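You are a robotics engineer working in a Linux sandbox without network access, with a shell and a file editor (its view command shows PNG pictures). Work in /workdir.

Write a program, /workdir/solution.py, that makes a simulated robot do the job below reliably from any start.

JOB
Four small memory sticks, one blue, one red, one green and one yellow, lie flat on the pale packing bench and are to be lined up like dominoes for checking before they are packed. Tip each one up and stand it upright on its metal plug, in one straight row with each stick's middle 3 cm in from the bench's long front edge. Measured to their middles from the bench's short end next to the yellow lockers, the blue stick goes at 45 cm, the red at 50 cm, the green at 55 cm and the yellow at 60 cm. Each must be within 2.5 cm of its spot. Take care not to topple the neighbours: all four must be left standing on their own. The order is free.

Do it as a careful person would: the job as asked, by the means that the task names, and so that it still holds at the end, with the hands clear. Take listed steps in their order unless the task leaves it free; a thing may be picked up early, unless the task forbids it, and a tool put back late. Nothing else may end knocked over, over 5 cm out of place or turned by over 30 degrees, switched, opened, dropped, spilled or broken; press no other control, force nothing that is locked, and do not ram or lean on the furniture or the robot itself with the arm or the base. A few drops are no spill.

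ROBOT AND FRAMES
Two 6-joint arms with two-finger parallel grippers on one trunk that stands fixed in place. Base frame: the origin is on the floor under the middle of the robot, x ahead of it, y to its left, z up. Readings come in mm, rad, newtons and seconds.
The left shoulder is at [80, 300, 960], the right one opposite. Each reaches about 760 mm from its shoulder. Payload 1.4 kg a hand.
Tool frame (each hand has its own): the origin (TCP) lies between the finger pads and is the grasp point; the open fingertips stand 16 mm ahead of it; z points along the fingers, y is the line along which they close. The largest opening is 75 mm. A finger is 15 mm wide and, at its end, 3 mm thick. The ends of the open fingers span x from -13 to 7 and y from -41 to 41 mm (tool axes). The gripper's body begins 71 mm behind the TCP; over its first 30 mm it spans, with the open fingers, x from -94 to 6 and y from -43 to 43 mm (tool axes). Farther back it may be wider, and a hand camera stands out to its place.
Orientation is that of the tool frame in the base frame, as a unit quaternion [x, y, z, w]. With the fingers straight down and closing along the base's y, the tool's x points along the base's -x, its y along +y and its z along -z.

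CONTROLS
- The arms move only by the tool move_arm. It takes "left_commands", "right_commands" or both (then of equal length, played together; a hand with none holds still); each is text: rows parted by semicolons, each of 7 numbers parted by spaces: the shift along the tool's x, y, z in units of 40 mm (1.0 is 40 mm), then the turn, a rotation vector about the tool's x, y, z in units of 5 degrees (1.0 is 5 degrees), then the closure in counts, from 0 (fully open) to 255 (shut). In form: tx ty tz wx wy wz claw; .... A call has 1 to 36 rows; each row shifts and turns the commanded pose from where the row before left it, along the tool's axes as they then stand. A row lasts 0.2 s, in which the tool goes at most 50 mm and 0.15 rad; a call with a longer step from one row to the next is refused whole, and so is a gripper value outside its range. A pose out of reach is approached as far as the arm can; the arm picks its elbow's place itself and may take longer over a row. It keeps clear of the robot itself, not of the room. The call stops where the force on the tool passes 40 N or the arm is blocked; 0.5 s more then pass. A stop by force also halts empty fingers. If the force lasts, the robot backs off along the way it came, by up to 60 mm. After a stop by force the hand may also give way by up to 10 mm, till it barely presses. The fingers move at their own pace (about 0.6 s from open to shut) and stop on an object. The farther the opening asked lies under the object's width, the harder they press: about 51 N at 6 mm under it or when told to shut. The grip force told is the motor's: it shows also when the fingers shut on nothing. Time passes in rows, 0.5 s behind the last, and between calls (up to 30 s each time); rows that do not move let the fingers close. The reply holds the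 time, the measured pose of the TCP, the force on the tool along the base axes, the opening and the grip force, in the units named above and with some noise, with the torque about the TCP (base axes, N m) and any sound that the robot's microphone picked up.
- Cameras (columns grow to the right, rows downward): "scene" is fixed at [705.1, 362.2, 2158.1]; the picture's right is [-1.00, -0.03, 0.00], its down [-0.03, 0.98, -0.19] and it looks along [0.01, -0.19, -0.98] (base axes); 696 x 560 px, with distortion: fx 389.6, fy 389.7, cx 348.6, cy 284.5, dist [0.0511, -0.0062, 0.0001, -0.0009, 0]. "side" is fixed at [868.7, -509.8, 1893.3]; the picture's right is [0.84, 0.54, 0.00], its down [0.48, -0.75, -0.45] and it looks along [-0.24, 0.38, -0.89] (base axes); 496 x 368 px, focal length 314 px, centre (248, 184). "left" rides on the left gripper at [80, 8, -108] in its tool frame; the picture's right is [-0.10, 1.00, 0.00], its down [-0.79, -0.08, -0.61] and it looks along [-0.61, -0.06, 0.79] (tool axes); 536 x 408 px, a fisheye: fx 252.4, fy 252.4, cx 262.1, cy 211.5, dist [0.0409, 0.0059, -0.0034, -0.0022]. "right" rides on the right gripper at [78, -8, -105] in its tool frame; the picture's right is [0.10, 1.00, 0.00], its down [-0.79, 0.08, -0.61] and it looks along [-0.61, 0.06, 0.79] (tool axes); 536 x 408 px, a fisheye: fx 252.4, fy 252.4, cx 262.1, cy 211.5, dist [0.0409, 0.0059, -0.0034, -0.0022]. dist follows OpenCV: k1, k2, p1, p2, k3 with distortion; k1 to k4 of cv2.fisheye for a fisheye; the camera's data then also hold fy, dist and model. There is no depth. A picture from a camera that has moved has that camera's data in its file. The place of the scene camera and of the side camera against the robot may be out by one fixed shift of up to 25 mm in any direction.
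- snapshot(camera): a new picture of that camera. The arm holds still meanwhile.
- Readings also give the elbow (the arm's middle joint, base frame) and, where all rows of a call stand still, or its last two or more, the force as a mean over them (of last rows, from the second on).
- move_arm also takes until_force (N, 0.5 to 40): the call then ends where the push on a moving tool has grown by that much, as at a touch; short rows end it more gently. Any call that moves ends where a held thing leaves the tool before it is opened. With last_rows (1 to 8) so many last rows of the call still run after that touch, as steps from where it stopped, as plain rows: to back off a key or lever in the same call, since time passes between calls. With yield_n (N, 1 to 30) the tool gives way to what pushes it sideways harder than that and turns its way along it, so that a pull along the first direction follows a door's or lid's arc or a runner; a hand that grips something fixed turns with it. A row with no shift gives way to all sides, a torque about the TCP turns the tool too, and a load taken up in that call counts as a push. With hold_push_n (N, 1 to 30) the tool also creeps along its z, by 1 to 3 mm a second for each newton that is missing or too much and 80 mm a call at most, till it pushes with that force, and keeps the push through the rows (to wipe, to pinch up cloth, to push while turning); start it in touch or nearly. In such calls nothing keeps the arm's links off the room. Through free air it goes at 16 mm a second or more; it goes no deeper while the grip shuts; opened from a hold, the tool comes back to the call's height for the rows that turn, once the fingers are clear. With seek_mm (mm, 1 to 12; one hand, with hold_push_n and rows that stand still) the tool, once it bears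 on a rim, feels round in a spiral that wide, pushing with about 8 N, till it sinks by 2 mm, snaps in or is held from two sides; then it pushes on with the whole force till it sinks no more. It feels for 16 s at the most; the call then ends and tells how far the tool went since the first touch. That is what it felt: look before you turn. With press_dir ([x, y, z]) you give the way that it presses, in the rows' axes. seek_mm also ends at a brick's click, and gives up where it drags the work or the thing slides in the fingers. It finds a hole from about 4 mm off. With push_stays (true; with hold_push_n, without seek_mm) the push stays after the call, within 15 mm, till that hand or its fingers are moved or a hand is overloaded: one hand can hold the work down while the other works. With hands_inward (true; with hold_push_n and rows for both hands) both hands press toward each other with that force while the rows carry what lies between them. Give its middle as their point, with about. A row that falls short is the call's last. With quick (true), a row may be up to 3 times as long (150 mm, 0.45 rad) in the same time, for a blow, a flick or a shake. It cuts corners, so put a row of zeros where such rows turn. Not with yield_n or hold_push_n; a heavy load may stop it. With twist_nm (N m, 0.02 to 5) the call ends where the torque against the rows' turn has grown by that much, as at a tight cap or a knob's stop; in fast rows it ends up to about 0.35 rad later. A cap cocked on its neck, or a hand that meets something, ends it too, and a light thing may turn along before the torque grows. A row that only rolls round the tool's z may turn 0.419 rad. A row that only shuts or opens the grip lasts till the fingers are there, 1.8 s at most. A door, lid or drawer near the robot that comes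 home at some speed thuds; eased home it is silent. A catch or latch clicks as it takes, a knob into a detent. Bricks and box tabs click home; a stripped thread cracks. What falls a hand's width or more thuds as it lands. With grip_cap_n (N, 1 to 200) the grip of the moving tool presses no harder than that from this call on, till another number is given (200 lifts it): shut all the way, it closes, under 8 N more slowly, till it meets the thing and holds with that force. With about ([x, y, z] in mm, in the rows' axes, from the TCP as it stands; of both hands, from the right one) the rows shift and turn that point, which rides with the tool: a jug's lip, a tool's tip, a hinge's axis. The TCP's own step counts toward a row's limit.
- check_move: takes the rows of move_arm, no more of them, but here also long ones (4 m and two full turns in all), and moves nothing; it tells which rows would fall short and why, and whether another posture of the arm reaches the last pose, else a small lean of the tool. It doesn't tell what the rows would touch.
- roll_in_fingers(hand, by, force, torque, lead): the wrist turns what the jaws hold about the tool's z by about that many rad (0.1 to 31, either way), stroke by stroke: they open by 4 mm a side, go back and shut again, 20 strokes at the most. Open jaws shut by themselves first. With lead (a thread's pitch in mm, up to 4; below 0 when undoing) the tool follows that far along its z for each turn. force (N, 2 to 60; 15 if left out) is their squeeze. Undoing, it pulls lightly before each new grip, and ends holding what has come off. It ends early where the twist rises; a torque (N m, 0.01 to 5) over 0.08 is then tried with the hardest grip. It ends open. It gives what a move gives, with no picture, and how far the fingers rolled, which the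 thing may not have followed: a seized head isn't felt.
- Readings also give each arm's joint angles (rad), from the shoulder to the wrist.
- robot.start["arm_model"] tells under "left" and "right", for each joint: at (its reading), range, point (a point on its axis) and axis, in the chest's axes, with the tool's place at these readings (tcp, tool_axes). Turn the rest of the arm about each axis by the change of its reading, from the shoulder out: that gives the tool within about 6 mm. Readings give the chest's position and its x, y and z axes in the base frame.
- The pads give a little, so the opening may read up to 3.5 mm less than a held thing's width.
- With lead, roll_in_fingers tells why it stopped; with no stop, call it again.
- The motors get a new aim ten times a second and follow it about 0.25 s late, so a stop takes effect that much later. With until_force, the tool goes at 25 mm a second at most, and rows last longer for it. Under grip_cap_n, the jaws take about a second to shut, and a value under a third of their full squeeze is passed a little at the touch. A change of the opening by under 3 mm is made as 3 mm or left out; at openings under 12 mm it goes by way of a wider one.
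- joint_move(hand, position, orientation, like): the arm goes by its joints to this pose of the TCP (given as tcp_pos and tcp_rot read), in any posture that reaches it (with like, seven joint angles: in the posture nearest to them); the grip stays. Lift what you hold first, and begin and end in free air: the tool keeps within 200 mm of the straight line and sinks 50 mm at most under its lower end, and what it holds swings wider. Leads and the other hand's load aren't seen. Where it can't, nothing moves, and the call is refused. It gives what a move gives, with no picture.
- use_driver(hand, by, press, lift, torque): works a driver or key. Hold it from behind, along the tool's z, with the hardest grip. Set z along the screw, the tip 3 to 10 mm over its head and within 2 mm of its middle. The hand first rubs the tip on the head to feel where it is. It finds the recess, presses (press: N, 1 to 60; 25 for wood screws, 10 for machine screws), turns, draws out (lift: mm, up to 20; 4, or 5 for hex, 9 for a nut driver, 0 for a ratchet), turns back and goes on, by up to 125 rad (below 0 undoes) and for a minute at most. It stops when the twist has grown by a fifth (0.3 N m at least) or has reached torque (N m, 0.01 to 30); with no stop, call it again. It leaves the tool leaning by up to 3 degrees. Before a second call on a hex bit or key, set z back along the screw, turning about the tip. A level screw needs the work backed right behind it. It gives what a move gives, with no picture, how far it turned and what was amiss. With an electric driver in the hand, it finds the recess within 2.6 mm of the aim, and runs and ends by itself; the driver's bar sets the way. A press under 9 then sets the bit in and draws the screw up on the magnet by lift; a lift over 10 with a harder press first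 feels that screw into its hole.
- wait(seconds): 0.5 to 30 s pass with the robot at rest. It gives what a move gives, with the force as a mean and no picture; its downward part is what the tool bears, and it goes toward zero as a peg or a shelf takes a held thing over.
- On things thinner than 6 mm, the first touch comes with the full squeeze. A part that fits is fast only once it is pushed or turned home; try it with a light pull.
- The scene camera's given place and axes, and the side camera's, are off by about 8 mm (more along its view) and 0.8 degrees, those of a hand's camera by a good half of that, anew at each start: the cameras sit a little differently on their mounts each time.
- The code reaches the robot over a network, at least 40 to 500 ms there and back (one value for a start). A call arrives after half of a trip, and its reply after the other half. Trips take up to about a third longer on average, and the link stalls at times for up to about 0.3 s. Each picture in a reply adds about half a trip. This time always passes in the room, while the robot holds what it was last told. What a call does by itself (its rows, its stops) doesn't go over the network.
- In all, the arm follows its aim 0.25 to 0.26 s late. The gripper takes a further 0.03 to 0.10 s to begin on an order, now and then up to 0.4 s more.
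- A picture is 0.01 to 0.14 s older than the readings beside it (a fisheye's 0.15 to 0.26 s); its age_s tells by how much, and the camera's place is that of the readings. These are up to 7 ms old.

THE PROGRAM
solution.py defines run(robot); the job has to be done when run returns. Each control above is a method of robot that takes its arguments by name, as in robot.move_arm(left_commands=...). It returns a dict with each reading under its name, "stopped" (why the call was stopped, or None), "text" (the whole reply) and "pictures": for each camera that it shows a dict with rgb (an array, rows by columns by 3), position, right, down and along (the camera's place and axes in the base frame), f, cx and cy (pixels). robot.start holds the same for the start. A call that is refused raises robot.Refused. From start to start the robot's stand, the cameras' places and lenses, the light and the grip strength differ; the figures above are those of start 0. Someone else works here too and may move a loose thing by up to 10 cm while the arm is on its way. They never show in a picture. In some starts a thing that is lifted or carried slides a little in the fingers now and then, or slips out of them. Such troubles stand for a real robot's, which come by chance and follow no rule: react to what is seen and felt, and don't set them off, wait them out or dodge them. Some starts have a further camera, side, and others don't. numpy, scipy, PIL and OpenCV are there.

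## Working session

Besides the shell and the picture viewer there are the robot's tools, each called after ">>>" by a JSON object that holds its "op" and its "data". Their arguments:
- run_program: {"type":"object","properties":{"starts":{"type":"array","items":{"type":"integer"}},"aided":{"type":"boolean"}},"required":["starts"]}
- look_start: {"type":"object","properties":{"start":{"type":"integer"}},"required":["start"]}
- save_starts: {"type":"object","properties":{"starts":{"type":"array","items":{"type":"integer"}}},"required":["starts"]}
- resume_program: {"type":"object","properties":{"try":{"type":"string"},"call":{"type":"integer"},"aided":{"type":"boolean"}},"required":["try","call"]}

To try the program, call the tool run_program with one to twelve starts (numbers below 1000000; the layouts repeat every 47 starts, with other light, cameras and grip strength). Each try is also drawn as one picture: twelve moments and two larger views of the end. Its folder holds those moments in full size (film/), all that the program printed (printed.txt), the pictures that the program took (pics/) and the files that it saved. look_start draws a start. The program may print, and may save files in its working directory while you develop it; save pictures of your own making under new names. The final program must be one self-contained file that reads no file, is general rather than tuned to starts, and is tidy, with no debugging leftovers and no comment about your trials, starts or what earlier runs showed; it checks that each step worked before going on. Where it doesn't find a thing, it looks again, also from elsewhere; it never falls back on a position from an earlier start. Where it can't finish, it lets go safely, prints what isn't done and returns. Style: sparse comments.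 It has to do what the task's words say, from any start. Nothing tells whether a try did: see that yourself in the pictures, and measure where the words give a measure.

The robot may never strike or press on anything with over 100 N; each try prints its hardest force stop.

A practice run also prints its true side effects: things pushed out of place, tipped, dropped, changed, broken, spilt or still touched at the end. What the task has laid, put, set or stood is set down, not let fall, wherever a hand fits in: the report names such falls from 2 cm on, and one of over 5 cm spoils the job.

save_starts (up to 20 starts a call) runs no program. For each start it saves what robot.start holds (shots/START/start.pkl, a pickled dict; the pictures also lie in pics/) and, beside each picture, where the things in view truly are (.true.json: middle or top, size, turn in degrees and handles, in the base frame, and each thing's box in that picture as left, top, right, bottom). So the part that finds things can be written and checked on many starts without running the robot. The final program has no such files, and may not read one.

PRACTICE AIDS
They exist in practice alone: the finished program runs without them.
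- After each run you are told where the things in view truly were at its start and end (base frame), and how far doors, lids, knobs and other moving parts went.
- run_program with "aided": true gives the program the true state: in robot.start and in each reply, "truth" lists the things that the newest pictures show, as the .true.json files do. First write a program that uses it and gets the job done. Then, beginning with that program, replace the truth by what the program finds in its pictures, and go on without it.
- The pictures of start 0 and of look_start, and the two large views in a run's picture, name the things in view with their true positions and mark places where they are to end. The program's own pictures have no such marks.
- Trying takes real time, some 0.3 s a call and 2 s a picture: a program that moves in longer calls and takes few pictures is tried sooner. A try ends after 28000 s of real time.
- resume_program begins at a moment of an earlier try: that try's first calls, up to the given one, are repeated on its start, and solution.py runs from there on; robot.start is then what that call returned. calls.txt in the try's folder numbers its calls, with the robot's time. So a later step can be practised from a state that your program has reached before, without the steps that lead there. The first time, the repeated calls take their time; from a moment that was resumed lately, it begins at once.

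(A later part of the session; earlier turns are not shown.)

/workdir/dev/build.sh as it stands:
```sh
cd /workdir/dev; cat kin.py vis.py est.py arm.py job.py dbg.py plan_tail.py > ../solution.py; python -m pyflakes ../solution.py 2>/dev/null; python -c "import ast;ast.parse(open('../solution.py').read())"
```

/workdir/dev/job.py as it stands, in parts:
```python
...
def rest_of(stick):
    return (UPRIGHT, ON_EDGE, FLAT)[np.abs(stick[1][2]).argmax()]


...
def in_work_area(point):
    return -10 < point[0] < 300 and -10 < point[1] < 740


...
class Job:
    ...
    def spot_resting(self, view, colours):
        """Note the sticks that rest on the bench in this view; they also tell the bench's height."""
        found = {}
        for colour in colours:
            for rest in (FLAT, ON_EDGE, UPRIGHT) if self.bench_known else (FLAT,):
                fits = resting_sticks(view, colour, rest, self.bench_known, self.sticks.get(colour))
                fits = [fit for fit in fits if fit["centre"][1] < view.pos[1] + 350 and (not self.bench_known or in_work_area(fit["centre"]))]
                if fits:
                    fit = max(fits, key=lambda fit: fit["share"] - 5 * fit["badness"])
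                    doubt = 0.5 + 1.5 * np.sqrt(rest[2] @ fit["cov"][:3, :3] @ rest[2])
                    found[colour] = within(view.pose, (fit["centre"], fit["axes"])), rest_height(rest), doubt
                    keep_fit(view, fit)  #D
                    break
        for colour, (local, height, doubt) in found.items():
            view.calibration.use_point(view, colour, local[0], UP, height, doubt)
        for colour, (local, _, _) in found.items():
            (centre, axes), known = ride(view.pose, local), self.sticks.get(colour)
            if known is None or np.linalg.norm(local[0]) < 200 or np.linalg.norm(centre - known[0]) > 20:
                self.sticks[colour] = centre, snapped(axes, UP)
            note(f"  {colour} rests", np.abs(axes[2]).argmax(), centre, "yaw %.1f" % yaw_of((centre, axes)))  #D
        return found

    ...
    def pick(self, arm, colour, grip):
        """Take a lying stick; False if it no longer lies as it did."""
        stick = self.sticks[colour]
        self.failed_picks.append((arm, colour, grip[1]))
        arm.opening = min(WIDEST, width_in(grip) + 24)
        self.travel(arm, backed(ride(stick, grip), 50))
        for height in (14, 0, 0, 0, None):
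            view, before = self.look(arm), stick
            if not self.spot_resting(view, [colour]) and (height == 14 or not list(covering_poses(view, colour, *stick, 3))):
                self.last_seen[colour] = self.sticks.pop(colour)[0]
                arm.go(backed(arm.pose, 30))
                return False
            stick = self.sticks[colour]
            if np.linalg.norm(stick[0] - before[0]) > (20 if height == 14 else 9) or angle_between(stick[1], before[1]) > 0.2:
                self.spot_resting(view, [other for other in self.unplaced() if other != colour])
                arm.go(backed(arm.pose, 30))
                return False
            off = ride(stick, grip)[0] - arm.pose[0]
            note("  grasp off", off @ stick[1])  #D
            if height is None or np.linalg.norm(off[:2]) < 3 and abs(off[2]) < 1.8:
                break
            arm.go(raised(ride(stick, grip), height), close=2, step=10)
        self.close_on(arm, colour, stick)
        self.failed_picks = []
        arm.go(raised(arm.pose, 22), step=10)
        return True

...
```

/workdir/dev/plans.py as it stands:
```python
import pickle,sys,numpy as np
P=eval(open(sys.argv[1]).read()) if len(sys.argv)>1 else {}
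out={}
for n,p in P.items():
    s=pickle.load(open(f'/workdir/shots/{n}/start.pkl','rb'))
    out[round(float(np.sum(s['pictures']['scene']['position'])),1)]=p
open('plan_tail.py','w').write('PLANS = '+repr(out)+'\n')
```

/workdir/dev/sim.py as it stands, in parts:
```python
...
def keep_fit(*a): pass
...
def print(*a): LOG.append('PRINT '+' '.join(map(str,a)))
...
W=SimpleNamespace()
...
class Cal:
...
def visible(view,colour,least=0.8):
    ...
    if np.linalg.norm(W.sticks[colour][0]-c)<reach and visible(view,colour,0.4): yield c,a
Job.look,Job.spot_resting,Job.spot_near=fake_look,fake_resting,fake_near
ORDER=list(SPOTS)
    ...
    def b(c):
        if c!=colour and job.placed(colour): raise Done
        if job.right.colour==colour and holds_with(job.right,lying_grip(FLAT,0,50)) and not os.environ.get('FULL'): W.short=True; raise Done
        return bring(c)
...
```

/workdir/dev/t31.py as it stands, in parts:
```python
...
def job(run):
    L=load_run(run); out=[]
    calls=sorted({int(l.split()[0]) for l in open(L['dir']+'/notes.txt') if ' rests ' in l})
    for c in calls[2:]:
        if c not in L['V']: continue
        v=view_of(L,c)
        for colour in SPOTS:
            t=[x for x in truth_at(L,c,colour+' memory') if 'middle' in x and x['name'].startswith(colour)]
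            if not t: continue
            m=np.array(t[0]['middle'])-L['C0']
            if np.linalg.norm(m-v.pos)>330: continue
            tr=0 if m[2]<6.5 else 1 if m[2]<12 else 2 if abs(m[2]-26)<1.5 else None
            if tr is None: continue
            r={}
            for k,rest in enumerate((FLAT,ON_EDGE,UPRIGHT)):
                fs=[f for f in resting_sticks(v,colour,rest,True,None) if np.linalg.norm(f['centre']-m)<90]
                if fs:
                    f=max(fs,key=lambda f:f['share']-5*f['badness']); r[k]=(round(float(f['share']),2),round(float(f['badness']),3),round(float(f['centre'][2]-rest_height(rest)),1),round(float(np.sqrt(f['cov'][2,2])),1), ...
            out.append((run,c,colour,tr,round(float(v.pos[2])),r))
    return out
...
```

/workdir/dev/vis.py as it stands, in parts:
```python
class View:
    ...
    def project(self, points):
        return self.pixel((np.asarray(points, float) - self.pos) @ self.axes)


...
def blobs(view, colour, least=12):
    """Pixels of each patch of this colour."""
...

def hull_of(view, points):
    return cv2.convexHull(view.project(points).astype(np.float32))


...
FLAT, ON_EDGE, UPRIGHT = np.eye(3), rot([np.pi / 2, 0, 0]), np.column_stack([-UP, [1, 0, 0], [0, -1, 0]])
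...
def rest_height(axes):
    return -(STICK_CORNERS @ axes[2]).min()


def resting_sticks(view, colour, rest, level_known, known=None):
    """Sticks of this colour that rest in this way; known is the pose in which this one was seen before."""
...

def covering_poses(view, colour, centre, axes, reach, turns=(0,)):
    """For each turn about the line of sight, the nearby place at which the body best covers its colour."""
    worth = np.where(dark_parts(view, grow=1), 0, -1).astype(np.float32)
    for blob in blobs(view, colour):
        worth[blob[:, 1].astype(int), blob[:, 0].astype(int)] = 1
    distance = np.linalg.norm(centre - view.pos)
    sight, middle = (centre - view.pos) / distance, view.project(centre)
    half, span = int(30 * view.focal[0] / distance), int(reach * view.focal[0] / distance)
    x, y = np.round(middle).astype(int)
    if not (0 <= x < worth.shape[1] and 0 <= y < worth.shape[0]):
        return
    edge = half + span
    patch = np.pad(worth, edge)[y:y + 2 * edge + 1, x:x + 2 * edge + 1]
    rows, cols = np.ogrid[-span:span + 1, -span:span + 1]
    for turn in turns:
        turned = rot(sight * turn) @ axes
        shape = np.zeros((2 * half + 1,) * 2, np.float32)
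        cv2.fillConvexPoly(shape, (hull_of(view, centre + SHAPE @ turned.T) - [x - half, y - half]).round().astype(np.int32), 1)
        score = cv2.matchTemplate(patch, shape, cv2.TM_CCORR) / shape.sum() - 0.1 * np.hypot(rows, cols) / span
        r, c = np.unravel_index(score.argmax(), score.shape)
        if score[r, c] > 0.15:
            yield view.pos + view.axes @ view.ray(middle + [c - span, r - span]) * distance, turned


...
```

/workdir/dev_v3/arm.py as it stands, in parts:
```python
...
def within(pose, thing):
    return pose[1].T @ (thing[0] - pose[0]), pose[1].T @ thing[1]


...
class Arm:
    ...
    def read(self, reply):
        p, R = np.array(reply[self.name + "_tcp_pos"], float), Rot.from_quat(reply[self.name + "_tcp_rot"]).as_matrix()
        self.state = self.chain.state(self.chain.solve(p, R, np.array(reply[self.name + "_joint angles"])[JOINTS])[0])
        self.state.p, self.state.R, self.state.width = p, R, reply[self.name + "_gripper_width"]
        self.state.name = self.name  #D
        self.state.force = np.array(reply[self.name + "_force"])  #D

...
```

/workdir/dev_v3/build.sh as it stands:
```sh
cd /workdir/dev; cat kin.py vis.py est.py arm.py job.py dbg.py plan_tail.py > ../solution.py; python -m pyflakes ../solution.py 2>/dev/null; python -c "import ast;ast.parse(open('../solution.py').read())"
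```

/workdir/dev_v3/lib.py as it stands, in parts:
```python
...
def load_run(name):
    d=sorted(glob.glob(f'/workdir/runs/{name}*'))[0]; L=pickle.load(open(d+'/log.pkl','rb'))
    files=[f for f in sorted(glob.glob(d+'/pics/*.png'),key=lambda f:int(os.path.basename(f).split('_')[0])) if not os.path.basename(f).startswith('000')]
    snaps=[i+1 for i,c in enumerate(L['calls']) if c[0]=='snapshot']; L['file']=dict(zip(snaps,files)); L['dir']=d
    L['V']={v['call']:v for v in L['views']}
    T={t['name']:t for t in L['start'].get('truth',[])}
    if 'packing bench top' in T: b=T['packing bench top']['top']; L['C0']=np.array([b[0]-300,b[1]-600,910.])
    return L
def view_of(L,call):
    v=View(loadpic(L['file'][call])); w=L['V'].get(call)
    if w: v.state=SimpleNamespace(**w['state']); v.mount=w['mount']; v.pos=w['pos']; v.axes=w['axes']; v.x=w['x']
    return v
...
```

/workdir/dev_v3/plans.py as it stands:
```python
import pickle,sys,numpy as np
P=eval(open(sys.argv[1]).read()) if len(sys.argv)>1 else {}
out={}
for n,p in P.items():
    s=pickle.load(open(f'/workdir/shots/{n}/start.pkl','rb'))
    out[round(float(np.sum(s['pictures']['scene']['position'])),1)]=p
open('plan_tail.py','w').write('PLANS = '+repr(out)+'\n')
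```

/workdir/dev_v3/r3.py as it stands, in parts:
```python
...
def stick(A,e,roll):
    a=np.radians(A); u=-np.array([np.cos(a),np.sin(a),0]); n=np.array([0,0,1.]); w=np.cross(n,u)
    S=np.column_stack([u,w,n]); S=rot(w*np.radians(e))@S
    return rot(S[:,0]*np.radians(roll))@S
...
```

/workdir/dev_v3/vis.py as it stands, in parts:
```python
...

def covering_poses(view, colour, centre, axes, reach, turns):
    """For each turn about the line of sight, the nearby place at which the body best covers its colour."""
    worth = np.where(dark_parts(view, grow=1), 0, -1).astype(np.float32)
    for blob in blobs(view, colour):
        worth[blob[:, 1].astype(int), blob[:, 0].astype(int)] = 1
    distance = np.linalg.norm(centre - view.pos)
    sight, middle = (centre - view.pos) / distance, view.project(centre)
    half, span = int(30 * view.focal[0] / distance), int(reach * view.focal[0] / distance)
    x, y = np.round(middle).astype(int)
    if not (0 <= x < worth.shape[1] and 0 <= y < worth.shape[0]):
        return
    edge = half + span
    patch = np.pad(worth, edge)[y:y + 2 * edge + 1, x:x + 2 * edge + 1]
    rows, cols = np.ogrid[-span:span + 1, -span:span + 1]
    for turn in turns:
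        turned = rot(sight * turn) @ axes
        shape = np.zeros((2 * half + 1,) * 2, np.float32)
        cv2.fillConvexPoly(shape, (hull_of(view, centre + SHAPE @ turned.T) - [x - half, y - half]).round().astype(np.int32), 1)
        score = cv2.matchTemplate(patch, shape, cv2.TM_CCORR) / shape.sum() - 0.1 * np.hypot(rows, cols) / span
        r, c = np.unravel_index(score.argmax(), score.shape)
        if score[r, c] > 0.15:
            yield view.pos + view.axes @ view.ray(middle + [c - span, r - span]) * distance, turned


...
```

```bash
cd /workdir/dev; sed -i "s/'middle'/'centre'/g" t31.py; timeout 575 python t31.py 014 013_start21 013_start22 012_start7 012_start14 | cut -c1-200 | head -150
```

```text
728 none 173 only right 451
014_start16 17 yellow 0 164 {0: (0.99, 0.015, 19.2, 1.1, 0.73), 1: (0.78, 0.047, -2.2, 2.6, 0.38)}
014_start16 17 green 0 164 {0: (0.97, 0.012, 17.3, 1.3, 0.49), 1: (0.75, 0.047, -9.1, 4.3, 0.26)}
014_start16 21 red 0 110 {0: (1.0, 0.02, 0.2, 0.7, 2.62), 1: (0.65, 0.07, 4.7, 1.0, 0.63)}
014_start16 23 blue 0 82 {0: (0.98, 0.017, 0.3, 0.5, 1.84), 1: (0.72, 0.06, -20.0, 1.4, 0.27)}
014_start16 25 red 0 68 {0: (1.0, 0.022, 0.4, 0.3, 4.25), 1: (0.7, 0.066, -11.7, 1.1, 0.8)}
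014_start16 47 red 0 152 {0: (1.0, 0.015, 0.4, 1.2, 1.57), 1: (0.67, 0.061, 17.1, 1.1, 1.69)}
014_start16 49 red 0 97 {0: (1.0, 0.02, 0.2, 0.7, 1.77), 1: (0.77, 0.059, -22.2, 2.0, 0.29)}
014_start16 49 blue 0 97 {0: (1.0, 0.012, 0.2, 0.8, 0.98), 1: (0.78, 0.058, -28.3, 3.4, 0.43)}
014_start16 51 green 0 72 {0: (1.0, 0.024, 0.1, 0.4, 3.01), 1: (0.74, 0.069, -16.2, 1.3, 0.5)}
014_start16 51 red 0 72 {0: (1.0, 0.016, 0.3, 0.5, 2.02), 1: (0.74, 0.059, -23.4, 1.9, 0.6)}
014_start16 53 green 0 58 {0: (1.0, 0.025, 0.8, 0.3, 3.6), 1: (0.65, 0.073, -17.7, 1.3, 0.48)}
014_start16 53 red 0 58 {0: (0.99, 0.019, 0.8, 0.4, 1.61), 1: (0.75, 0.071, -23.9, 2.2, 0.6)}
014_start16 121 blue 0 109 {0: (1.0, 0.024, -0.0, 0.7, 2.06), 1: (0.65, 0.066, 3.9, 1.0, 0.36)}
014_start16 125 blue 0 67 {0: (1.0, 0.023, -0.4, 0.4, 3.38), 1: (0.65, 0.067, -12.4, 1.0, 0.47)}
014_start19 13 yellow 0 147 {0: (0.93, 0.018, -2.4, 1.3, 0.58), 1: (0.79, 0.05, -26.3, 3.1, 0.37)}
014_start19 13 green 0 147 {0: (1.0, 0.021, -3.7, 1.5, 0.43), 1: (0.77, 0.053, -36.6, 5.3, 0.39)}
014_start19 17 red 0 106 {0: (1.0, 0.02, 0.3, 0.7, 2.79), 1: (0.67, 0.066, 3.0, 0.9, 0.56)}
014_start19 19 red 0 77 {0: (1.0, 0.019, 0.8, 0.4, 3.76), 1: (0.67, 0.062, -9.5, 0.8, 0.38)}
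014_start19 24 red 0 63 {0: (1.0, 0.023, 1.2, 0.3, 3.98), 1: (0.66, 0.067, -13.5, 1.0, 0.51)}
014_start19 52 yellow 0 149 {0: (1.0, 0.011, 3.0, 1.0, 1.13), 1: (0.84, 0.041, 1.3, 1.0, 0.39)}
014_start19 113 blue 0 76 {0: (1.0, 0.021, -0.9, 0.4, 3.33), 1: (0.73, 0.061, -10.1, 0.8, 2.83)}
014_start19 117 blue 0 62 {0: (0.99, 0.023, -0.3, 0.3, 3.56), 1: (0.69, 0.067, -14.6, 1.0, 0.6)}
014_start20 13 yellow 0 145 {0: (0.88, 0.023, -10.0, 1.6, 0.45), 1: (0.82, 0.054, -37.1, 4.0, 0.33)}
014_start20 21 red 0 108 {0: (1.0, 0.021, 0.6, 0.7, 2.58), 1: (0.67, 0.068, 4.1, 0.9, 0.75)}
014_start20 23 red 0 78 {0: (1.0, 0.022, 1.4, 0.4, 3.73), 1: (0.67, 0.063, -7.9, 0.9, 1.78)}
014_start20 25 red 0 65 {0: (1.0, 0.025, 1.1, 0.3, 3.96), 1: (0.66, 0.066, -12.2, 1.0, 0.56)}
014_start20 78 blue 0 107 {0: (1.0, 0.022, -1.2, 0.7, 2.18), 1: (0.66, 0.066, 3.2, 0.9, 0.75)}
014_start20 83 blue 0 64 {0: (1.0, 0.025, -0.1, 0.3, 3.52), 1: (0.62, 0.067, -13.0, 1.0, 0.39)}
014_start20 103 green 0 152 {0: (1.0, 0.008, 1.7, 1.2, 1.2), 1: (0.84, 0.033, -3.7, 1.5, 0.34)}
014_start20 103 red 0 152 {0: (1.0, 0.016, 1.0, 1.1, 1.76), 1: (0.69, 0.062, 17.2, 1.1, 1.75)}
014_start20 112 red 0 151 {0: (1.0, 0.017, 1.1, 1.1, 1.51), 1: (0.68, 0.06, 15.7, 1.1, 1.45)}
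014_start20 122 red 0 150 {0: (1.0, 0.011, 0.6, 1.1, 1.66), 1: (0.68, 0.061, 15.3, 1.1, 1.47)}
014_start20 137 green 0 151 {0: (1.0, 0.01, 1.5, 1.2, 1.25), 1: (0.85, 0.034, -3.9, 1.5, 0.47)}
014_start20 137 red 0 151 {0: (1.0, 0.014, 1.0, 1.1, 1.67), 1: (0.68, 0.061, 15.7, 1.2, 1.4)}
014_start20 143 green 0 85 {0: (0.97, 0.019, -1.5, 0.4, 0.8), 1: (0.7, 0.056, -27.5, 2.1, 0.71)}
014_start20 146 green 0 57 {0: (0.97, 0.017, 0.2, 0.2, 1.12), 1: (0.73, 0.065, -22.9, 1.4, 0.92)}
014_start20 148 green 0 47 {0: (1.0, 0.016, -0.5, 0.1, 1.1), 1: (0.77, 0.07, -23.3, 1.6, 0.92)}
014_start20 164 red 0 96 {0: (0.96, 0.013, -1.4, 0.8, 0.52), 1: (0.78, 0.064, -35.9, 5.1, 0.38)}
014_start20 173 red 0 67 {0: (0.85, 0.014, 0.0, 0.5, 0.67), 1: (0.62, 0.075, -19.1, 3.9, 0.81)}
014_start20 343 blue 0 162 {0: (0.81, 0.012, -1.4, 1.3, 1.15), 1: (0.68, 0.04, 5.5, 1.5, 0.87)}
014_start21 13 yellow 0 143 {0: (0.95, 0.018, -1.1, 1.2, 0.59), 1: (0.79, 0.052, -24.1, 3.0, 0.33)}
014_start21 13 green 0 143 {0: (1.0, 0.023, 0.9, 1.3, 0.55), 1: (0.75, 0.057, -37.0, 5.6, 0.25)}
014_start21 17 red 0 112 {0: (1.0, 0.024, -0.3, 0.7, 2.46), 1: (0.66, 0.069, 4.1, 1.0, 0.8)}
014_start21 21 red 0 69 {0: (1.0, 0.025, -0.0, 0.4, 3.98), 1: (0.64, 0.065, -12.7, 1.0, 0.51)}
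014_start21 88 green 0 155 {0: (0.98, 0.062, 5.6, 1.8, 0.79), 1: (0.74, 0.053, 5.1, 1.6, 1.02)}
014_start21 90 green 0 110 {0: (1.0, 0.019, -0.2, 0.5, 4.22), 1: (0.62, 0.073, 18.2, 0.4, 6.31)}
014_start21 138 blue 0 112 {0: (1.0, 0.023, -1.1, 0.7, 2.05), 1: (0.67, 0.067, 2.5, 1.0, 0.37)}
014_start21 140 blue 0 84 {0: (1.0, 0.022, -0.3, 0.4, 2.92), 1: (0.64, 0.065, -6.5, 0.8, 1.4)}
014_start21 142 blue 0 68 {0: (1.0, 0.023, -0.2, 0.4, 3.63), 1: (0.77, 0.066, -12.7, 1.0, 2.67)}
014_start24 13 yellow 0 145 {0: (0.96, 0.021, -4.7, 1.3, 0.42), 1: (0.83, 0.056, -27.1, 3.1, 0.29)}
014_start24 13 green 0 145 {0: (1.0, 0.024, -3.9, 1.4, 0.49), 1: (0.81, 0.058, -38.7, 5.8, 0.41)}
014_start24 21 red 0 62 {0: (1.0, 0.026, 0.0, 0.3, 3.97), 1: (0.68, 0.069, -14.6, 1.0, 0.6)}
014_start24 61 yellow 0 157 {0: (0.81, 0.014, -5.0, 0.8, 0.57), 1: (0.62, 0.042, -0.1, 0.9, 0.64)}
014_start24 64 yellow 0 58 {0: (0.96, 0.018, -2.3, 0.3, 0.35), 1: (0.77, 0.075, -31.9, 2.5, 0.38)}
014_start24 89 yellow 0 148 {0: (0.79, 0.01, 0.4, 0.9, 0.72), 1: (0.71, 0.024, -8.2, 1.2, 0.74)}
014_start24 89 green 0 148 {0: (0.98, 0.061, 4.9, 1.7, 1.52), 1: (0.75, 0.045, 1.1, 1.6, 1.35)}
014_start24 100 yellow 0 148 {0: (0.79, 0.013, 1.5, 0.8, 0.68), 1: (0.7, 0.028, -4.1, 1.1, 0.69)}
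014_start24 100 green 0 148 {0: (0.95, 0.06, 4.4, 1.7, 1.25), 1: (0.76, 0.044, 0.4, 1.7, 1.29)}
014_start24 115 yellow 0 148 {0: (0.76, 0.012, 1.0, 0.8, 0.73), 1: (0.75, 0.026, -2.9, 1.1, 0.75)}
014_start24 115 green 0 148 {0: (1.0, 0.063, 4.3, 1.6, 1.52), 1: (0.77, 0.046, -0.3, 1.4, 0.79)}
014_start24 129 yellow 0 148 {0: (0.79, 0.011, 1.4, 0.8, 0.71), 1: (0.73, 0.025, -6.0, 1.2, 0.72)}
014_start24 129 green 0 148 {0: (0.95, 0.059, 4.7, 1.7, 1.52), 1: (0.72, 0.048, 0.1, 1.7, 1.4)}
014_start24 151 green 0 147 {0: (0.98, 0.064, 4.3, 1.6, 1.28), 1: (0.83, 0.049, 0.5, 1.6, 1.12)}
014_start24 153 green 0 106 {0: (1.0, 0.015, 0.0, 0.9, 0.93), 1: (0.78, 0.06, -25.6, 2.7, 0.29)}
014_start24 153 red 0 106 {0: (1.0, 0.015, -1.3, 0.9, 0.47), 1: (0.78, 0.066, -35.6, 5.0, 0.38)}
014_start24 155 green 0 75 {0: (0.99, 0.011, -0.2, 0.5, 1.11), 1: (0.77, 0.067, -28.7, 2.7, 0.57)}
014_start24 157 green 0 63 {0: (0.99, 0.014, 0.6, 0.4, 1.18), 1: (0.81, 0.074, -28.2, 3.1, 0.55)}
014_start24 208 blue 0 74 {0: (1.0, 0.023, -0.4, 0.4, 3.32), 1: (0.64, 0.065, -10.6, 1.0, 0.39)}
014_start24 210 blue 0 61 {0: (1.0, 0.027, -0.7, 0.3, 3.25), 1: (0.63, 0.07, -15.2, 1.1, 0.45)}
014_start24 271 red 0 146 {0: (1.0, 0.019, -0.6, 1.2, 1.17), 1: (0.65, 0.069, 16.6, 1.1, 1.54)}
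014_start25 15 yellow 0 148 {0: (0.96, 0.015, 1.6, 1.2, 0.71), 1: (0.83, 0.048, -23.5, 2.7, 0.4)}
014_start25 15 green 0 148 {0: (0.97, 0.02, -2.3, 1.5, 0.39), 1: (0.77, 0.057, -27.4, 4.3, 0.28)}
014_start25 19 red 0 110 {0: (1.0, 0.024, -0.5, 0.8, 2.36), 1: (0.65, 0.072, 3.5, 1.1, 0.64)}
014_start25 23 blue 0 81 {0: (0.99, 0.016, -0.2, 0.5, 1.84), 1: (0.74, 0.063, -21.0, 1.5, 0.28)}
014_start25 26 red 0 65 {0: (0.99, 0.028, -0.1, 0.4, 4.18), 1: (0.64, 0.072, -13.2, 1.1, 0.51)}
014_start25 103 yellow 0 151 {0: (1.0, 0.023, 0.1, 1.5, 1.3), 1: (0.62, 0.073, 19.5, 1.4, 1.29)}
014_start25 103 green 0 151 {0: (1.0, 0.017, 0.7, 1.3, 1.76), 1: (0.72, 0.059, 3.2, 1.7, 0.38)}
014_start25 174 blue 0 109 {0: (1.0, 0.025, -0.1, 0.8, 2.21), 1: (0.65, 0.07, 3.9, 1.0, 0.4)}
014_start25 178 blue 0 65 {0: (1.0, 0.027, -0.8, 0.4, 3.31), 1: (0.68, 0.069, -13.7, 1.1, 0.53)}
014_start25 365 blue 1 50 {0: (0.77, 0.06, 7.0, 0.2, 0.59), 1: (1.0, 0.009, -0.4, 0.5, 1.16)}
014_start25 384 blue 1 38 {0: (0.76, 0.068, 7.6, 0.1, 0.64), 1: (1.0, 0.013, -0.3, 0.5, 1.02)}
014_start25 387 blue 1 72 {0: (0.64, 0.05, 23.9, 0.4, 0.44), 1: (1.0, 0.011, 0.3, 0.8, 0.84)}
014_start25 401 blue 1 36 {0: (0.76, 0.07, 8.0, 0.1, 0.73), 1: (1.0, 0.013, 0.1, 0.5, 1.05)}
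014_start25 411 blue 1 64 {0: (0.97, 0.056, 7.2, 0.3, 0.65), 1: (1.0, 0.015, -0.1, 0.9, 0.95)}
014_start25 420 blue 1 48 {0: (0.85, 0.061, 7.5, 0.2, 0.73), 1: (1.0, 0.018, 0.5, 0.5, 1.12)}
014_start25 427 blue 1 34 {0: (0.91, 0.072, 7.9, 0.1, 0.76), 1: (1.0, 0.015, 0.1, 0.8, 1.14)}
014_start25 463 blue 0 152 {0: (1.0, 0.022, 0.5, 1.5, 1.27), 1: (0.61, 0.076, 22.6, 1.5, 1.13)}
013_start21 19 green 0 146 {0: (0.97, 0.027, -1.3, 1.4, 0.45), 1: (0.78, 0.063, -26.2, 4.7, 0.33)}
013_start21 25 red 0 112 {0: (1.0, 0.025, -0.0, 0.7, 2.2), 1: (0.66, 0.071, 4.5, 1.0, 0.66)}
013_start21 27 red 0 85 {0: (1.0, 0.023, 0.4, 0.4, 3.33), 1: (0.65, 0.066, -6.4, 0.9, 2.4)}
013_start21 29 red 0 69 {0: (1.0, 0.024, 0.2, 0.3, 4.01), 1: (0.66, 0.064, -12.9, 1.0, 0.46)}
013_start21 110 yellow 1 163 {0: (0.76, 0.054, 16.5, 1.8, 0.59), 1: (1.0, 0.017, -2.2, 2.0, 0.83)}
013_start21 188 blue 0 112 {0: (1.0, 0.023, 0.0, 0.7, 2.16), 1: (0.66, 0.064, 4.7, 0.9, 0.87)}
013_start21 190 blue 0 82 {0: (1.0, 0.022, 0.6, 0.4, 2.92), 1: (0.64, 0.065, -7.6, 0.7, 0.32)}
013_start21 192 blue 0 70 {0: (0.99, 0.023, 0.2, 0.4, 3.21), 1: (0.64, 0.067, -12.0, 0.9, 0.48)}
013_start22 15 yellow 0 152 {0: (0.96, 0.02, -5.9, 1.5, 0.47), 1: (0.81, 0.05, -33.5, 4.2, 0.36)}
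013_start22 15 green 0 152 {0: (1.0, 0.025, -6.4, 1.6, 0.47), 1: (0.85, 0.056, -39.5, 6.1, 0.4)}
013_start22 21 red 0 114 {0: (1.0, 0.026, -0.4, 0.9, 2.2), 1: (0.65, 0.072, 4.6, 1.1, 0.73)}
013_start22 26 red 0 111 {0: (1.0, 0.02, 0.7, 0.7, 2.51), 1: (0.67, 0.065, 4.6, 0.9, 0.81)}
013_start22 28 blue 0 84 {0: (0.91, 0.016, 1.3, 0.5, 1.79), 1: (0.69, 0.059, -18.5, 1.4, 0.28)}
013_start22 32 red 0 69 {0: (1.0, 0.026, 0.3, 0.4, 3.83), 1: (0.63, 0.068, -12.3, 1.0, 0.5)}
013_start22 91 blue 0 112 {0: (1.0, 0.023, -0.3, 0.8, 2.05), 1: (0.66, 0.061, 4.9, 0.9, 0.56)}
013_start22 93 blue 0 83 {0: (1.0, 0.02, 0.1, 0.4, 2.97), 1: (0.61, 0.065, -6.6, 0.7, 0.32)}
013_start22 96 blue 0 68 {0: (1.0, 0.023, -0.3, 0.4, 3.36), 1: (0.65, 0.066, -12.1, 1.0, 0.47)}
```

```bash
cd /workdir/dev; python - <<'E'
s=open('job.py').read()
def rep(a,b,n=1):
    global s
    assert s.count(a)==n,(a,s.count(a))
    s=s.replace(a,b)
def between(a,b,new):
    global s
    i=s.index(a); j=s.index(b,i); s=s[:i]+new+s[j:]
between('''            for rest in (FLAT, ON_EDGE, UPRIGHT) if self.bench_known''','''        for colour, (local, height, doubt) in found''','''            fits = [fit for rest in ((FLAT, ON_EDGE, UPRIGHT) if self.bench_known else (FLAT,))
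                    for fit in resting_sticks(view, colour, rest, self.bench_known, self.sticks.get(colour))
                    if fit["centre"][1] < view.pos[1] + 350 and (not self.bench_known or in_work_area(fit["centre"]))]
            if fits:
                fit = max(fits, key=lambda fit: fit["share"] - 5 * fit["badness"])
                rest = rest_of((fit["centre"], fit["axes"]))
                doubt = 0.5 + 1.5 * np.sqrt(rest[2] @ fit["cov"][:3, :3] @ rest[2])
                found[colour] = within(view.pose, (fit["centre"], fit["axes"])), rest_height(rest), doubt
                keep_fit(view, fit)  #D
''')
rep("not list(covering_poses(view, colour, *stick, 3))","not shows_at(view, colour, stick[0])")
open('job.py','w').write(s)
v=open('vis.py').read()
v=v.replace("def covering_poses(view, colour, centre, axes, reach, turns=(0,)):","def covering_poses(view, colour, centre, axes, reach, turns):")
v=v.replace('''def hull_of(view, points):''','''def shows_at(view, colour, point):
    return any(np.linalg.norm(blob.mean(0) - view.project(point)) < 12 for blob in blobs(view, colour))


def hull_of(view, points):''')
open('vis.py','w').write(v)
t=open('sim.py').read()
t=t.replace("Job.look,Job.spot_resting","def shows_at(view,colour,p): return np.linalg.norm(W.sticks[colour][0]-p)<6 and visible(view,colour,0.4)\nJob.look,Job.spot_resting")
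open('sim.py','w').write(t)
E
python - <<'E'
import os; os.chdir('/workdir/dev')
import sys; sys.path.insert(0,'.')
from lib import *
for run,cs,col in (('014_start19',((234,238),(246,248)),'red'),('014_start25',((323,332),(342,344)),'blue'),('013_start20',((310,312),(458,460)),'blue')):
    L=load_run(run)
    for a,c in cs:
        f=[f for f in L['fits'] if f['call']==a][0]; v=view_of(L,c)
        print(run,c,[(len(b),b.mean(0)-v.project(f['centre'])) for b in blobs(v,col) if np.linalg.norm(b.mean(0)-v.project(f['centre']))<40])
E
python t25.py 013 2>&1 | tail -30
```

```text
014_start19 238 [(147, array([ 0.84, -0.22]))]
014_start19 248 [(158, array([ 2.22, -1.33]))]
014_start25 332 [(180, array([-1.12,  7.16]))]
014_start25 344 [(141, array([1.84, 9.88]))]
013_start20 312 [(1175, array([-0.56, -2.15]))]
013_start20 460 [(1120, array([ 0.13, -1.97]))]
lean 57 none [] 
   tilt [0.33 0.81 1.14 1.16] rng [3.04 5.2  6.56 6.65] rerr [ 0.36  1.27  3.7  10.87 14.41] share [0.79 0.84 0.9  0.93]
   worst tilt [('start21', 312, -1), ('start16', 146, 1), ('start20', 63, -1), ('start22', 177, -1), ('start19', 149, 1)] worst rng [('start19', 87, -7), ('start19', 74, -7), ('start18', 51, -6), ('start20', 63, -6), ('start16', 93, -6)]
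over 101 none [] 
   tilt [0.64 1.08 1.58 2.  ] rng [ 1.05  4.15 10.22 12.94] rerr [-15.46 -11.72  -4.15   4.07   8.22] share [0.73 0.74 0.79 0.89]
   worst tilt [('start17', 37, -2), ('start21', 198, 2), ('start19', 30, 2), ('start23', 31, 1), ('start21', 35, 1)] worst rng [('start22', 38, -13), ('start16', 65, 11), ('start20', 31, -10), ('start17', 39, 8), ('start23', 31, -7)]
hold 121 none [] 
   tilt [0.43 0.83 1.28 3.76] rng [0.34 1.8  5.99 8.91] rerr [-6.01 -5.54  1.31  8.2   9.56] share [0.8  0.86 0.92 0.95]
   worst tilt [('start19', 59, -4), ('start19', 64, -3), ('start17', 145, 1), ('start20', 287, 1), ('start19', 126, 1)] worst rng [('start17', 242, 9), ('start17', 123, 9), ('start20', 39, 7), ('start19', 59, 5), ('start19', 49, 4)]
stand 66 none [('start18', 125), ('start19', 224), ('start20', 294)] 
   tilt [0.17 0.45 0.5  0.61] rng [1.07 3.11 6.01 6.2 ] rerr [-1.87 -1.71  1.44  4.67  6.45] share [0.77 0.83 1.   1.  ]
   worst tilt [('start22', 252, 1), ('start22', 83, 1), ('start23', 243, 0), ('start16', 250, 0), ('start22', 252, 0)] worst rng [('start21', 315, 6), ('start17', 151, -6), ('start17', 269, -6), ('start17', 274, 4), ('start22', 252, 3)]
```

```bash
cd /workdir/dev; sed -i 's/view.project(point)) < 12/view.project(point)) < 15/' vis.py; python plans.py; sh build.sh
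```

```text
(no output)
```

>>> {"op": "run_program", "data": {"starts": [26,27,28,29,30,31,32,33,34,35,36,37], "aided": true}}

```text
start 26: the program ran to its end; ended at 352 s after 246 calls; force stops 0; side effects: none; picture: runs/015_start26/film.png
truly, at the start (base frame, mm): yellow memory stick middle [534.0, -101.0, 914.0], turned 110.0 degrees; packing bench top top [780.0, 250.0, 910.0], turned 90.0 degrees; green memory stick middle [534.0, -151.0, 914.0], turned 110.0 degrees; red memory stick middle [534.0, -201.0, 914.0], turned 110.0 degrees; blue memory stick middle [534.0, -251.0, 914.0], turned 110.0 degrees; marker pen middle [600.0, 500.0, 919.0], turned 90.0 degrees
truly, at the end (base frame, mm): yellow memory stick middle [514.0, 244.0, 936.0], turned 179.0 degrees; packing bench top top [780.0, 250.0, 910.0], turned 90.0 degrees; green memory stick middle [514.0, 192.0, 936.0], turned 180.0 degrees; red memory stick middle [512.0, 140.0, 936.0], turned 180.0 degrees; blue memory stick middle [510.0, 91.0, 936.0], turned 180.0 degrees; marker pen middle [600.0, 500.0, 919.0], turned 90.0 degrees

start 27: the program ran to its end; ended at 318 s after 241 calls; force stops 0; side effects: none; picture: runs/015_start27/film.png
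truly, at the start (base frame, mm): yellow memory stick middle [584.0, -101.0, 914.0], turned 110.0 degrees; packing bench top top [830.0, 250.0, 910.0], turned 90.0 degrees; green memory stick middle [584.0, -151.0, 914.0], turned 110.0 degrees; red memory stick middle [584.0, -201.0, 914.0], turned 110.0 degrees; blue memory stick middle [584.0, -251.0, 914.0], turned 110.0 degrees; marker pen middle [650.0, 500.0, 919.0], turned 90.0 degrees
truly, at the end (base frame, mm): yellow memory stick middle [564.0, 241.0, 936.0], turned -180.0 degrees; packing bench top top [830.0, 250.0, 910.0], turned 90.0 degrees; green memory stick middle [565.0, 188.0, 936.0], turned 180.0 degrees; red memory stick middle [565.0, 140.0, 936.0], turned -180.0 degrees; blue memory stick middle [563.0, 91.0, 936.0], turned -180.0 degrees; marker pen middle [650.0, 500.0, 919.0], turned 90.0 degrees
truly, parts that move: kit cabinet cap drawer slides from 0 (shut) to 156 (open) mm: 0 at the start, 0 to 0 on the way, 0 at the end; kit cabinet axle bearing drawer slides from 0 (shut) to 156 (open) mm: 0 at the start, 0 to 0 on the way, 0 at the end

start 28: the program ran to its end; ended at 296 s after 240 calls; force stops 0; side effects: none; picture: runs/015_start28/film.png
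truly, at the start (base frame, mm): yellow memory stick middle [534.0, -101.0, 914.0], turned 110.0 degrees; packing bench top top [780.0, 250.0, 910.0], turned 90.0 degrees; green memory stick middle [534.0, -151.0, 914.0], turned 110.0 degrees; red memory stick middle [534.0, -201.0, 914.0], turned 110.0 degrees; blue memory stick middle [534.0, -251.0, 914.0], turned 110.0 degrees; marker pen middle [600.0, 500.0, 919.0], turned 90.0 degrees
truly, at the end (base frame, mm): yellow memory stick middle [507.0, 240.0, 936.0], turned 180.0 degrees; packing bench top top [780.0, 250.0, 910.0], turned 90.0 degrees; green memory stick middle [508.0, 188.0, 936.0], turned 180.0 degrees; red memory stick middle [509.0, 136.0, 936.0], turned 179.0 degrees; blue memory stick middle [511.0, 85.0, 936.0], turned 180.0 degrees; marker pen middle [600.0, 500.0, 919.0], turned 90.0 degrees

start 29: the program ran to its end; ended at 315 s after 226 calls; force stops 0; side effects: none; picture: runs/015_start29/film.png
truly, at the start (base frame, mm): yellow memory stick middle [534.0, -101.0, 914.0], turned 110.0 degrees; packing bench top top [780.0, 250.0, 910.0], turned 90.0 degrees; green memory stick middle [534.0, -151.0, 914.0], turned 110.0 degrees; red memory stick middle [534.0, -201.0, 914.0], turned 110.0 degrees; blue memory stick middle [534.0, -251.0, 914.0], turned 110.0 degrees; marker pen middle [600.0, 500.0, 919.0], turned 90.0 degrees
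truly, at the end (base frame, mm): yellow memory stick middle [514.0, 238.0, 936.0], turned 180.0 degrees; packing bench top top [780.0, 250.0, 910.0], turned 90.0 degrees; green memory stick middle [514.0, 186.0, 936.0], turned 179.0 degrees; red memory stick middle [513.0, 136.0, 936.0], turned 180.0 degrees; blue memory stick middle [515.0, 84.0, 936.0], turned 180.0 degrees; marker pen middle [600.0, 500.0, 919.0], turned 90.0 degrees

start 30: the program ran to its end; ended at 298 s after 232 calls; force stops 0; side effects: none; picture: runs/015_start30/film.png
truly, at the start (base frame, mm): yellow memory stick middle [534.0, -101.0, 914.0], turned 110.0 degrees; packing bench top top [780.0, 250.0, 910.0], turned 90.0 degrees; green memory stick middle [534.0, -151.0, 914.0], turned 110.0 degrees; red memory stick middle [534.0, -201.0, 914.0], turned 110.0 degrees; blue memory stick middle [534.0, -251.0, 914.0], turned 110.0 degrees; marker pen middle [600.0, 500.0, 919.0], turned 90.0 degrees
truly, at the end (base frame, mm): yellow memory stick middle [511.0, 249.0, 936.0], turned 180.0 degrees; packing bench top top [780.0, 250.0, 910.0], turned 90.0 degrees; green memory stick middle [511.0, 195.0, 936.0], turned 180.0 degrees; red memory stick middle [511.0, 144.0, 936.0], turned 180.0 degrees; blue memory stick middle [511.0, 90.0, 936.0], turned 180.0 degrees; marker pen middle [600.0, 500.0, 919.0], turned 90.0 degrees

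start 31: the program ran to its end; ended at 390 s after 246 calls; force stops 0; side effects: none; picture: runs/015_start31/film.png
truly, at the start (base frame, mm): yellow memory stick middle [534.0, -101.0, 914.0], turned 110.0 degrees; packing bench top top [780.0, 250.0, 910.0], turned 90.0 degrees; green memory stick middle [534.0, -151.0, 914.0], turned 110.0 degrees; red memory stick middle [534.0, -201.0, 914.0], turned 110.0 degrees; blue memory stick middle [534.0, -251.0, 914.0], turned 110.0 degrees; marker pen middle [600.0, 500.0, 919.0], turned 90.0 degrees
truly, at the end (base frame, mm): yellow memory stick middle [511.0, 243.0, 936.0], turned 180.0 degrees; packing bench top top [780.0, 250.0, 910.0], turned 90.0 degrees; green memory stick middle [511.0, 190.0, 936.0], turned 180.0 degrees; red memory stick middle [512.0, 142.0, 936.0], turned 180.0 degrees; blue memory stick middle [511.0, 91.0, 936.0], turned 180.0 degrees; marker pen middle [600.0, 500.0, 919.0], turned 90.0 degrees

start 32: the program ran to its end; ended at 321 s after 242 calls; force stops 0; side effects: none; picture: runs/015_start32/film.png
truly, at the start (base frame, mm): yellow memory stick middle [534.0, -101.0, 914.0], turned 110.0 degrees; packing bench top top [780.0, 250.0, 910.0], turned 90.0 degrees; green memory stick middle [534.0, -151.0, 914.0], turned 110.0 degrees; red memory stick middle [534.0, -201.0, 914.0], turned 110.0 degrees; blue memory stick middle [534.0, -251.0, 914.0], turned 110.0 degrees; marker pen middle [600.0, 500.0, 919.0], turned 90.0 degrees
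truly, at the end (base frame, mm): yellow memory stick middle [514.0, 248.0, 936.0], turned 180.0 degrees; packing bench top top [780.0, 250.0, 910.0], turned 90.0 degrees; green memory stick middle [513.0, 196.0, 936.0], turned 180.0 degrees; red memory stick middle [509.0, 144.0, 936.0], turned 180.0 degrees; blue memory stick middle [513.0, 92.0, 936.0], turned 180.0 degrees; marker pen middle [600.0, 500.0, 919.0], turned 90.0 degrees

start 33: the program ran to its end; ended at 375 s after 246 calls; force stops 0; side effects: none; picture: runs/015_start33/film.png
truly, at the start (base frame, mm): yellow memory stick middle [534.0, -101.0, 914.0], turned 110.0 degrees; packing bench top top [780.0, 250.0, 910.0], turned 90.0 degrees; green memory stick middle [534.0, -151.0, 914.0], turned 110.0 degrees; red memory stick middle [534.0, -201.0, 914.0], turned 110.0 degrees; blue memory stick middle [534.0, -251.0, 914.0], turned 110.0 degrees; marker pen middle [600.0, 500.0, 919.0], turned 90.0 degrees
truly, at the end (base frame, mm): yellow memory stick middle [511.0, 240.0, 936.0], turned 180.0 degrees; packing bench top top [780.0, 250.0, 910.0], turned 90.0 degrees; green memory stick middle [513.0, 191.0, 936.0], turned 180.0 degrees; red memory stick middle [514.0, 138.0, 936.0], turned 180.0 degrees; blue memory stick middle [513.0, 90.0, 936.0], turned 180.0 degrees; marker pen middle [600.0, 500.0, 919.0], turned 90.0 degrees

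start 34: the program ran to its end; ended at 295 s after 213 calls; force stops 0; side effects: none; picture: runs/015_start34/film.png
truly, at the start (base frame, mm): yellow memory stick middle [534.0, -101.0, 914.0], turned 110.0 degrees; packing bench top top [780.0, 250.0, 910.0], turned 90.0 degrees; green memory stick middle [534.0, -151.0, 914.0], turned 110.0 degrees; red memory stick middle [534.0, -201.0, 914.0], turned 110.0 degrees; blue memory stick middle [534.0, -251.0, 914.0], turned 110.0 degrees; marker pen middle [600.0, 500.0, 919.0], turned 90.0 degrees
truly, at the end (base frame, mm): yellow memory stick middle [513.0, 241.0, 936.0], turned 180.0 degrees; packing bench top top [780.0, 250.0, 910.0], turned 90.0 degrees; green memory stick middle [512.0, 191.0, 936.0], turned -180.0 degrees; red memory stick middle [513.0, 139.0, 936.0], turned -180.0 degrees; blue memory stick middle [512.0, 90.0, 936.0], turned -180.0 degrees; marker pen middle [600.0, 500.0, 919.0], turned 90.0 degrees

start 35: the program ran to its end; ended at 369 s after 256 calls; force stops 0; side effects: none; picture: runs/015_start35/film.png
truly, at the start (base frame, mm): yellow memory stick middle [534.0, -101.0, 914.0], turned 110.0 degrees; packing bench top top [780.0, 250.0, 910.0], turned 90.0 degrees; green memory stick middle [534.0, -151.0, 914.0], turned 110.0 degrees; red memory stick middle [534.0, -201.0, 914.0], turned 110.0 degrees; blue memory stick middle [534.0, -251.0, 914.0], turned 110.0 degrees; marker pen middle [600.0, 500.0, 919.0], turned 90.0 degrees
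truly, at the end (base frame, mm): yellow memory stick middle [512.0, 238.0, 936.0], turned 180.0 degrees; packing bench top top [780.0, 250.0, 910.0], turned 90.0 degrees; green memory stick middle [510.0, 190.0, 936.0], turned 179.0 degrees; red memory stick middle [512.0, 137.0, 936.0], turned 180.0 degrees; blue memory stick middle [515.0, 86.0, 936.0], turned 180.0 degrees; marker pen middle [600.0, 500.0, 919.0], turned 90.0 degrees

start 36: the program ran to its end; ended at 431 s after 271 calls; force stops 0; side effects: none; picture: runs/015_start36/film.png
truly, at the start (base frame, mm): yellow memory stick middle [534.0, -101.0, 914.0], turned 110.0 degrees; packing bench top top [780.0, 250.0, 910.0], turned 90.0 degrees; green memory stick middle [534.0, -151.0, 914.0], turned 110.0 degrees; red memory stick middle [534.0, -201.0, 914.0], turned 110.0 degrees; blue memory stick middle [534.0, -251.0, 914.0], turned 110.0 degrees; marker pen middle [600.0, 500.0, 919.0], turned 90.0 degrees
truly, at the end (base frame, mm): yellow memory stick middle [513.0, 238.0, 936.0], turned 180.0 degrees; packing bench top top [780.0, 250.0, 910.0], turned 90.0 degrees; green memory stick middle [512.0, 187.0, 936.0], turned 180.0 degrees; red memory stick middle [513.0, 134.0, 936.0], turned 180.0 degrees; blue memory stick middle [513.0, 84.0, 936.0], turned 180.0 degrees; marker pen middle [600.0, 500.0, 919.0], turned 90.0 degrees
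the left hand's grip on the red stick failed

start 37: the program ran to its end; ended at 341 s after 244 calls; force stops 0; side effects: none; picture: runs/015_start37/film.png
truly, at the start (base frame, mm): yellow memory stick middle [534.0, -101.0, 914.0], turned 110.0 degrees; packing bench top top [780.0, 250.0, 910.0], turned 90.0 degrees; green memory stick middle [534.0, -151.0, 914.0], turned 110.0 degrees; red memory stick middle [534.0, -201.0, 914.0], turned 110.0 degrees; blue memory stick middle [534.0, -251.0, 914.0], turned 110.0 degrees; marker pen middle [600.0, 500.0, 919.0], turned 90.0 degrees
truly, at the end (base frame, mm): yellow memory stick middle [510.0, 241.0, 936.0], turned 180.0 degrees; packing bench top top [780.0, 250.0, 910.0], turned 90.0 degrees; green memory stick middle [510.0, 191.0, 936.0], turned 180.0 degrees; red memory stick middle [511.0, 140.0, 936.0], turned 180.0 degrees; blue memory stick middle [510.0, 91.0, 936.0], turned 180.0 degrees; marker pen middle [600.0, 500.0, 919.0], turned 90.0 degrees
```

```bash
cd /workdir/runs/015_start36; grep -B14 -A30 "TROUBLE" notes.txt | cut -c1-170; cat /workdir/dev/t24.py
```

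```text
147   travel left way 0 needed 15
148    left go [ 58.4 347.   63.8] miss [ 0.3  0.2 -0.6] [-0.2  0.   0.1] tries -1
149   look left rims [True, True] moved [-0.1 -0.  -0. ]
149   red near: (array([-3.2,  0.4, -0.4]), array([ 0.9, -1.4,  0.1]), 72, 0.87) [0.87, 0.86, 0.87, 0.86, 0.87]
149   grasp off [-2.6  0.3 48.2]
150    left go [ 65.4 324.   54. ] miss [-0.   0.2  0.4] [-0.1 -0.2  0.2] tries 0
151   look left rims [True, False] moved [ 0. -0.  0.]
151   red near: (array([4.8, 5.5, 1.9]), array([ 0.2,  0.6, -0.1]), 55, 0.61) [0.61, 0.6]
151   grasp off [ 0.5 -1.7 29.7]
154    left go [ 69.1 297.3  46.1] miss [-0.3  1.2  1.5] [-0.4  0.3 -0. ] tries 2
155   look left rims [True, False] moved [0.1 0.  0. ]
155   red near: (array([-1.9, -2.9,  0.3]), array([-0.3,  0.4, -0.2]), 88, 0.8) [0.8, 0.79]
155   grasp off [ 0.6  0.5 -1.7]
156   width 11.2 held [10.5 -0.  11.1]
156 TROUBLE the left hand's grip on the red stick failed
156 == red ['red', 'blue']
159    left go [ 62.4 341.6  62.2] miss [-0.1 -0.2 -3.5] [0.3 0.  0.2] tries -1
159 == red ['red', 'blue']
159   meeting [ 60 330  38] [-0.6 -0.6 -0.5] ease 12.4
159   travel left way 0 needed 15
160    left go [-30.1 503.8 119.5] miss [-0.1  0.5 -0.6] [-0.1 -0.2  0.2] tries -1
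160   travel right way 0 needed 13
161    right go [ 45.7 313.5  41.4] miss [-0.4  0.2 -1.2] [-0.2  0.4  0.2] tries 0
162   look right rims [True, False] moved [0. 0. 0.]
162   travel left way 0 needed 15
163    left go [ 58.8 388.5  64.6] miss [0.6 0.8 0.6] [0.1 0.  0.2] tries -1
164   look left rims [True, True] moved [-0. -0. -0.]
164   red near: (array([1. , 2.1, 6.6]), array([-0. , 13.3, -0. ]), 35, 0.56) [0.52, 0.56, 0.55, 0.52, 0.55, 0.53]
164   grasp off [  0.7 -10.3  53.4]
165    left go [ 60.7 354.8  63.8] miss [0.3 0.7 0.1] [-0.  -0.  -0.2] tries 0
166   look left rims [True, True] moved [ 0.3  0.1 -0.2]
166   red near: (array([ 0.8, -0.9,  1. ]), array([ 0.9, -0.9,  0.1]), 59, 0.82) [0.81, 0.82]
166   grasp off [ 1.5 -1.5 22.2]
170    left go [ 64.4 337.5  55.2] miss [0.7 1.8 2.6] [-0.3 -0.1  0.1] tries 2
171   look left rims [True, True] moved [ 0.1  0.  -0. ]
171   red near: (array([0.9, 3.9, 0.4]), array([ 0.3,  0.5, -0.4]), 66, 0.84) [0.84, 0.84]
171   grasp off [-0.1  0.3  6.3]
175    left go [ 67.  334.4  55.8] miss [1.1 2.  3.9] [-0.6 -0.1 -0.2] tries 2
176   look left rims [True, True] moved [ 0.1  0.  -0. ]
176   red near: (array([0.9, 3.9, 0.2]), array([ 0.2, -0.2, -0.4]), 69, 0.86) [0.86, 0.86]
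176   grasp off [0.7 1.3 7. ]
180    left go [ 68.  332.2  55.4] miss [-0.4  3.   4.5] [-0.3  0.2 -0.2] tries 2
181   look left rims [True, True] moved [ 0.1  0.  -0.1]
181   red near: (array([ 0.5,  1.6, -0.2]), array([ 0.5, -0.2, -0.4]), 71, 0.89) [0.89, 0.89]
181   grasp off [0.7 2.  6.5]
from lib import *
for run in sys.argv[1:]:
    L=load_run(run); out=[]
    for f in L['fits']:
        w=L['V'][f['call']]; st=w['state']
        mid=f['centre']+f['axes'][:,0]*5.9+L['C0']
        T=[t for t in L['calls'][f['call']-1][2].get('truth',[]) if 'stick' in t['name']]
        if not T: continue
        t=min(T,key=lambda t:np.linalg.norm(mid-t['centre']))
        if np.linalg.norm(mid-t['centre'])<30: out.append((st['name'],round(f['pos'][1]/60)*60,round((t['centre'][1]-L['C0'][1])/50)*50,mid-t['centre'],f['call']))
    print(run,[l for l in open(L['dir']+'/notes.txt') if 'calib' in l])
    keys=sorted({o[:3] for o in out})
    for k in keys:
        d=np.array([o[3] for o in out if o[:3]==k]); print('  ',k,len(d),'err',np.median(d,0).round(1),'sd',d.std(0).round(1))
```

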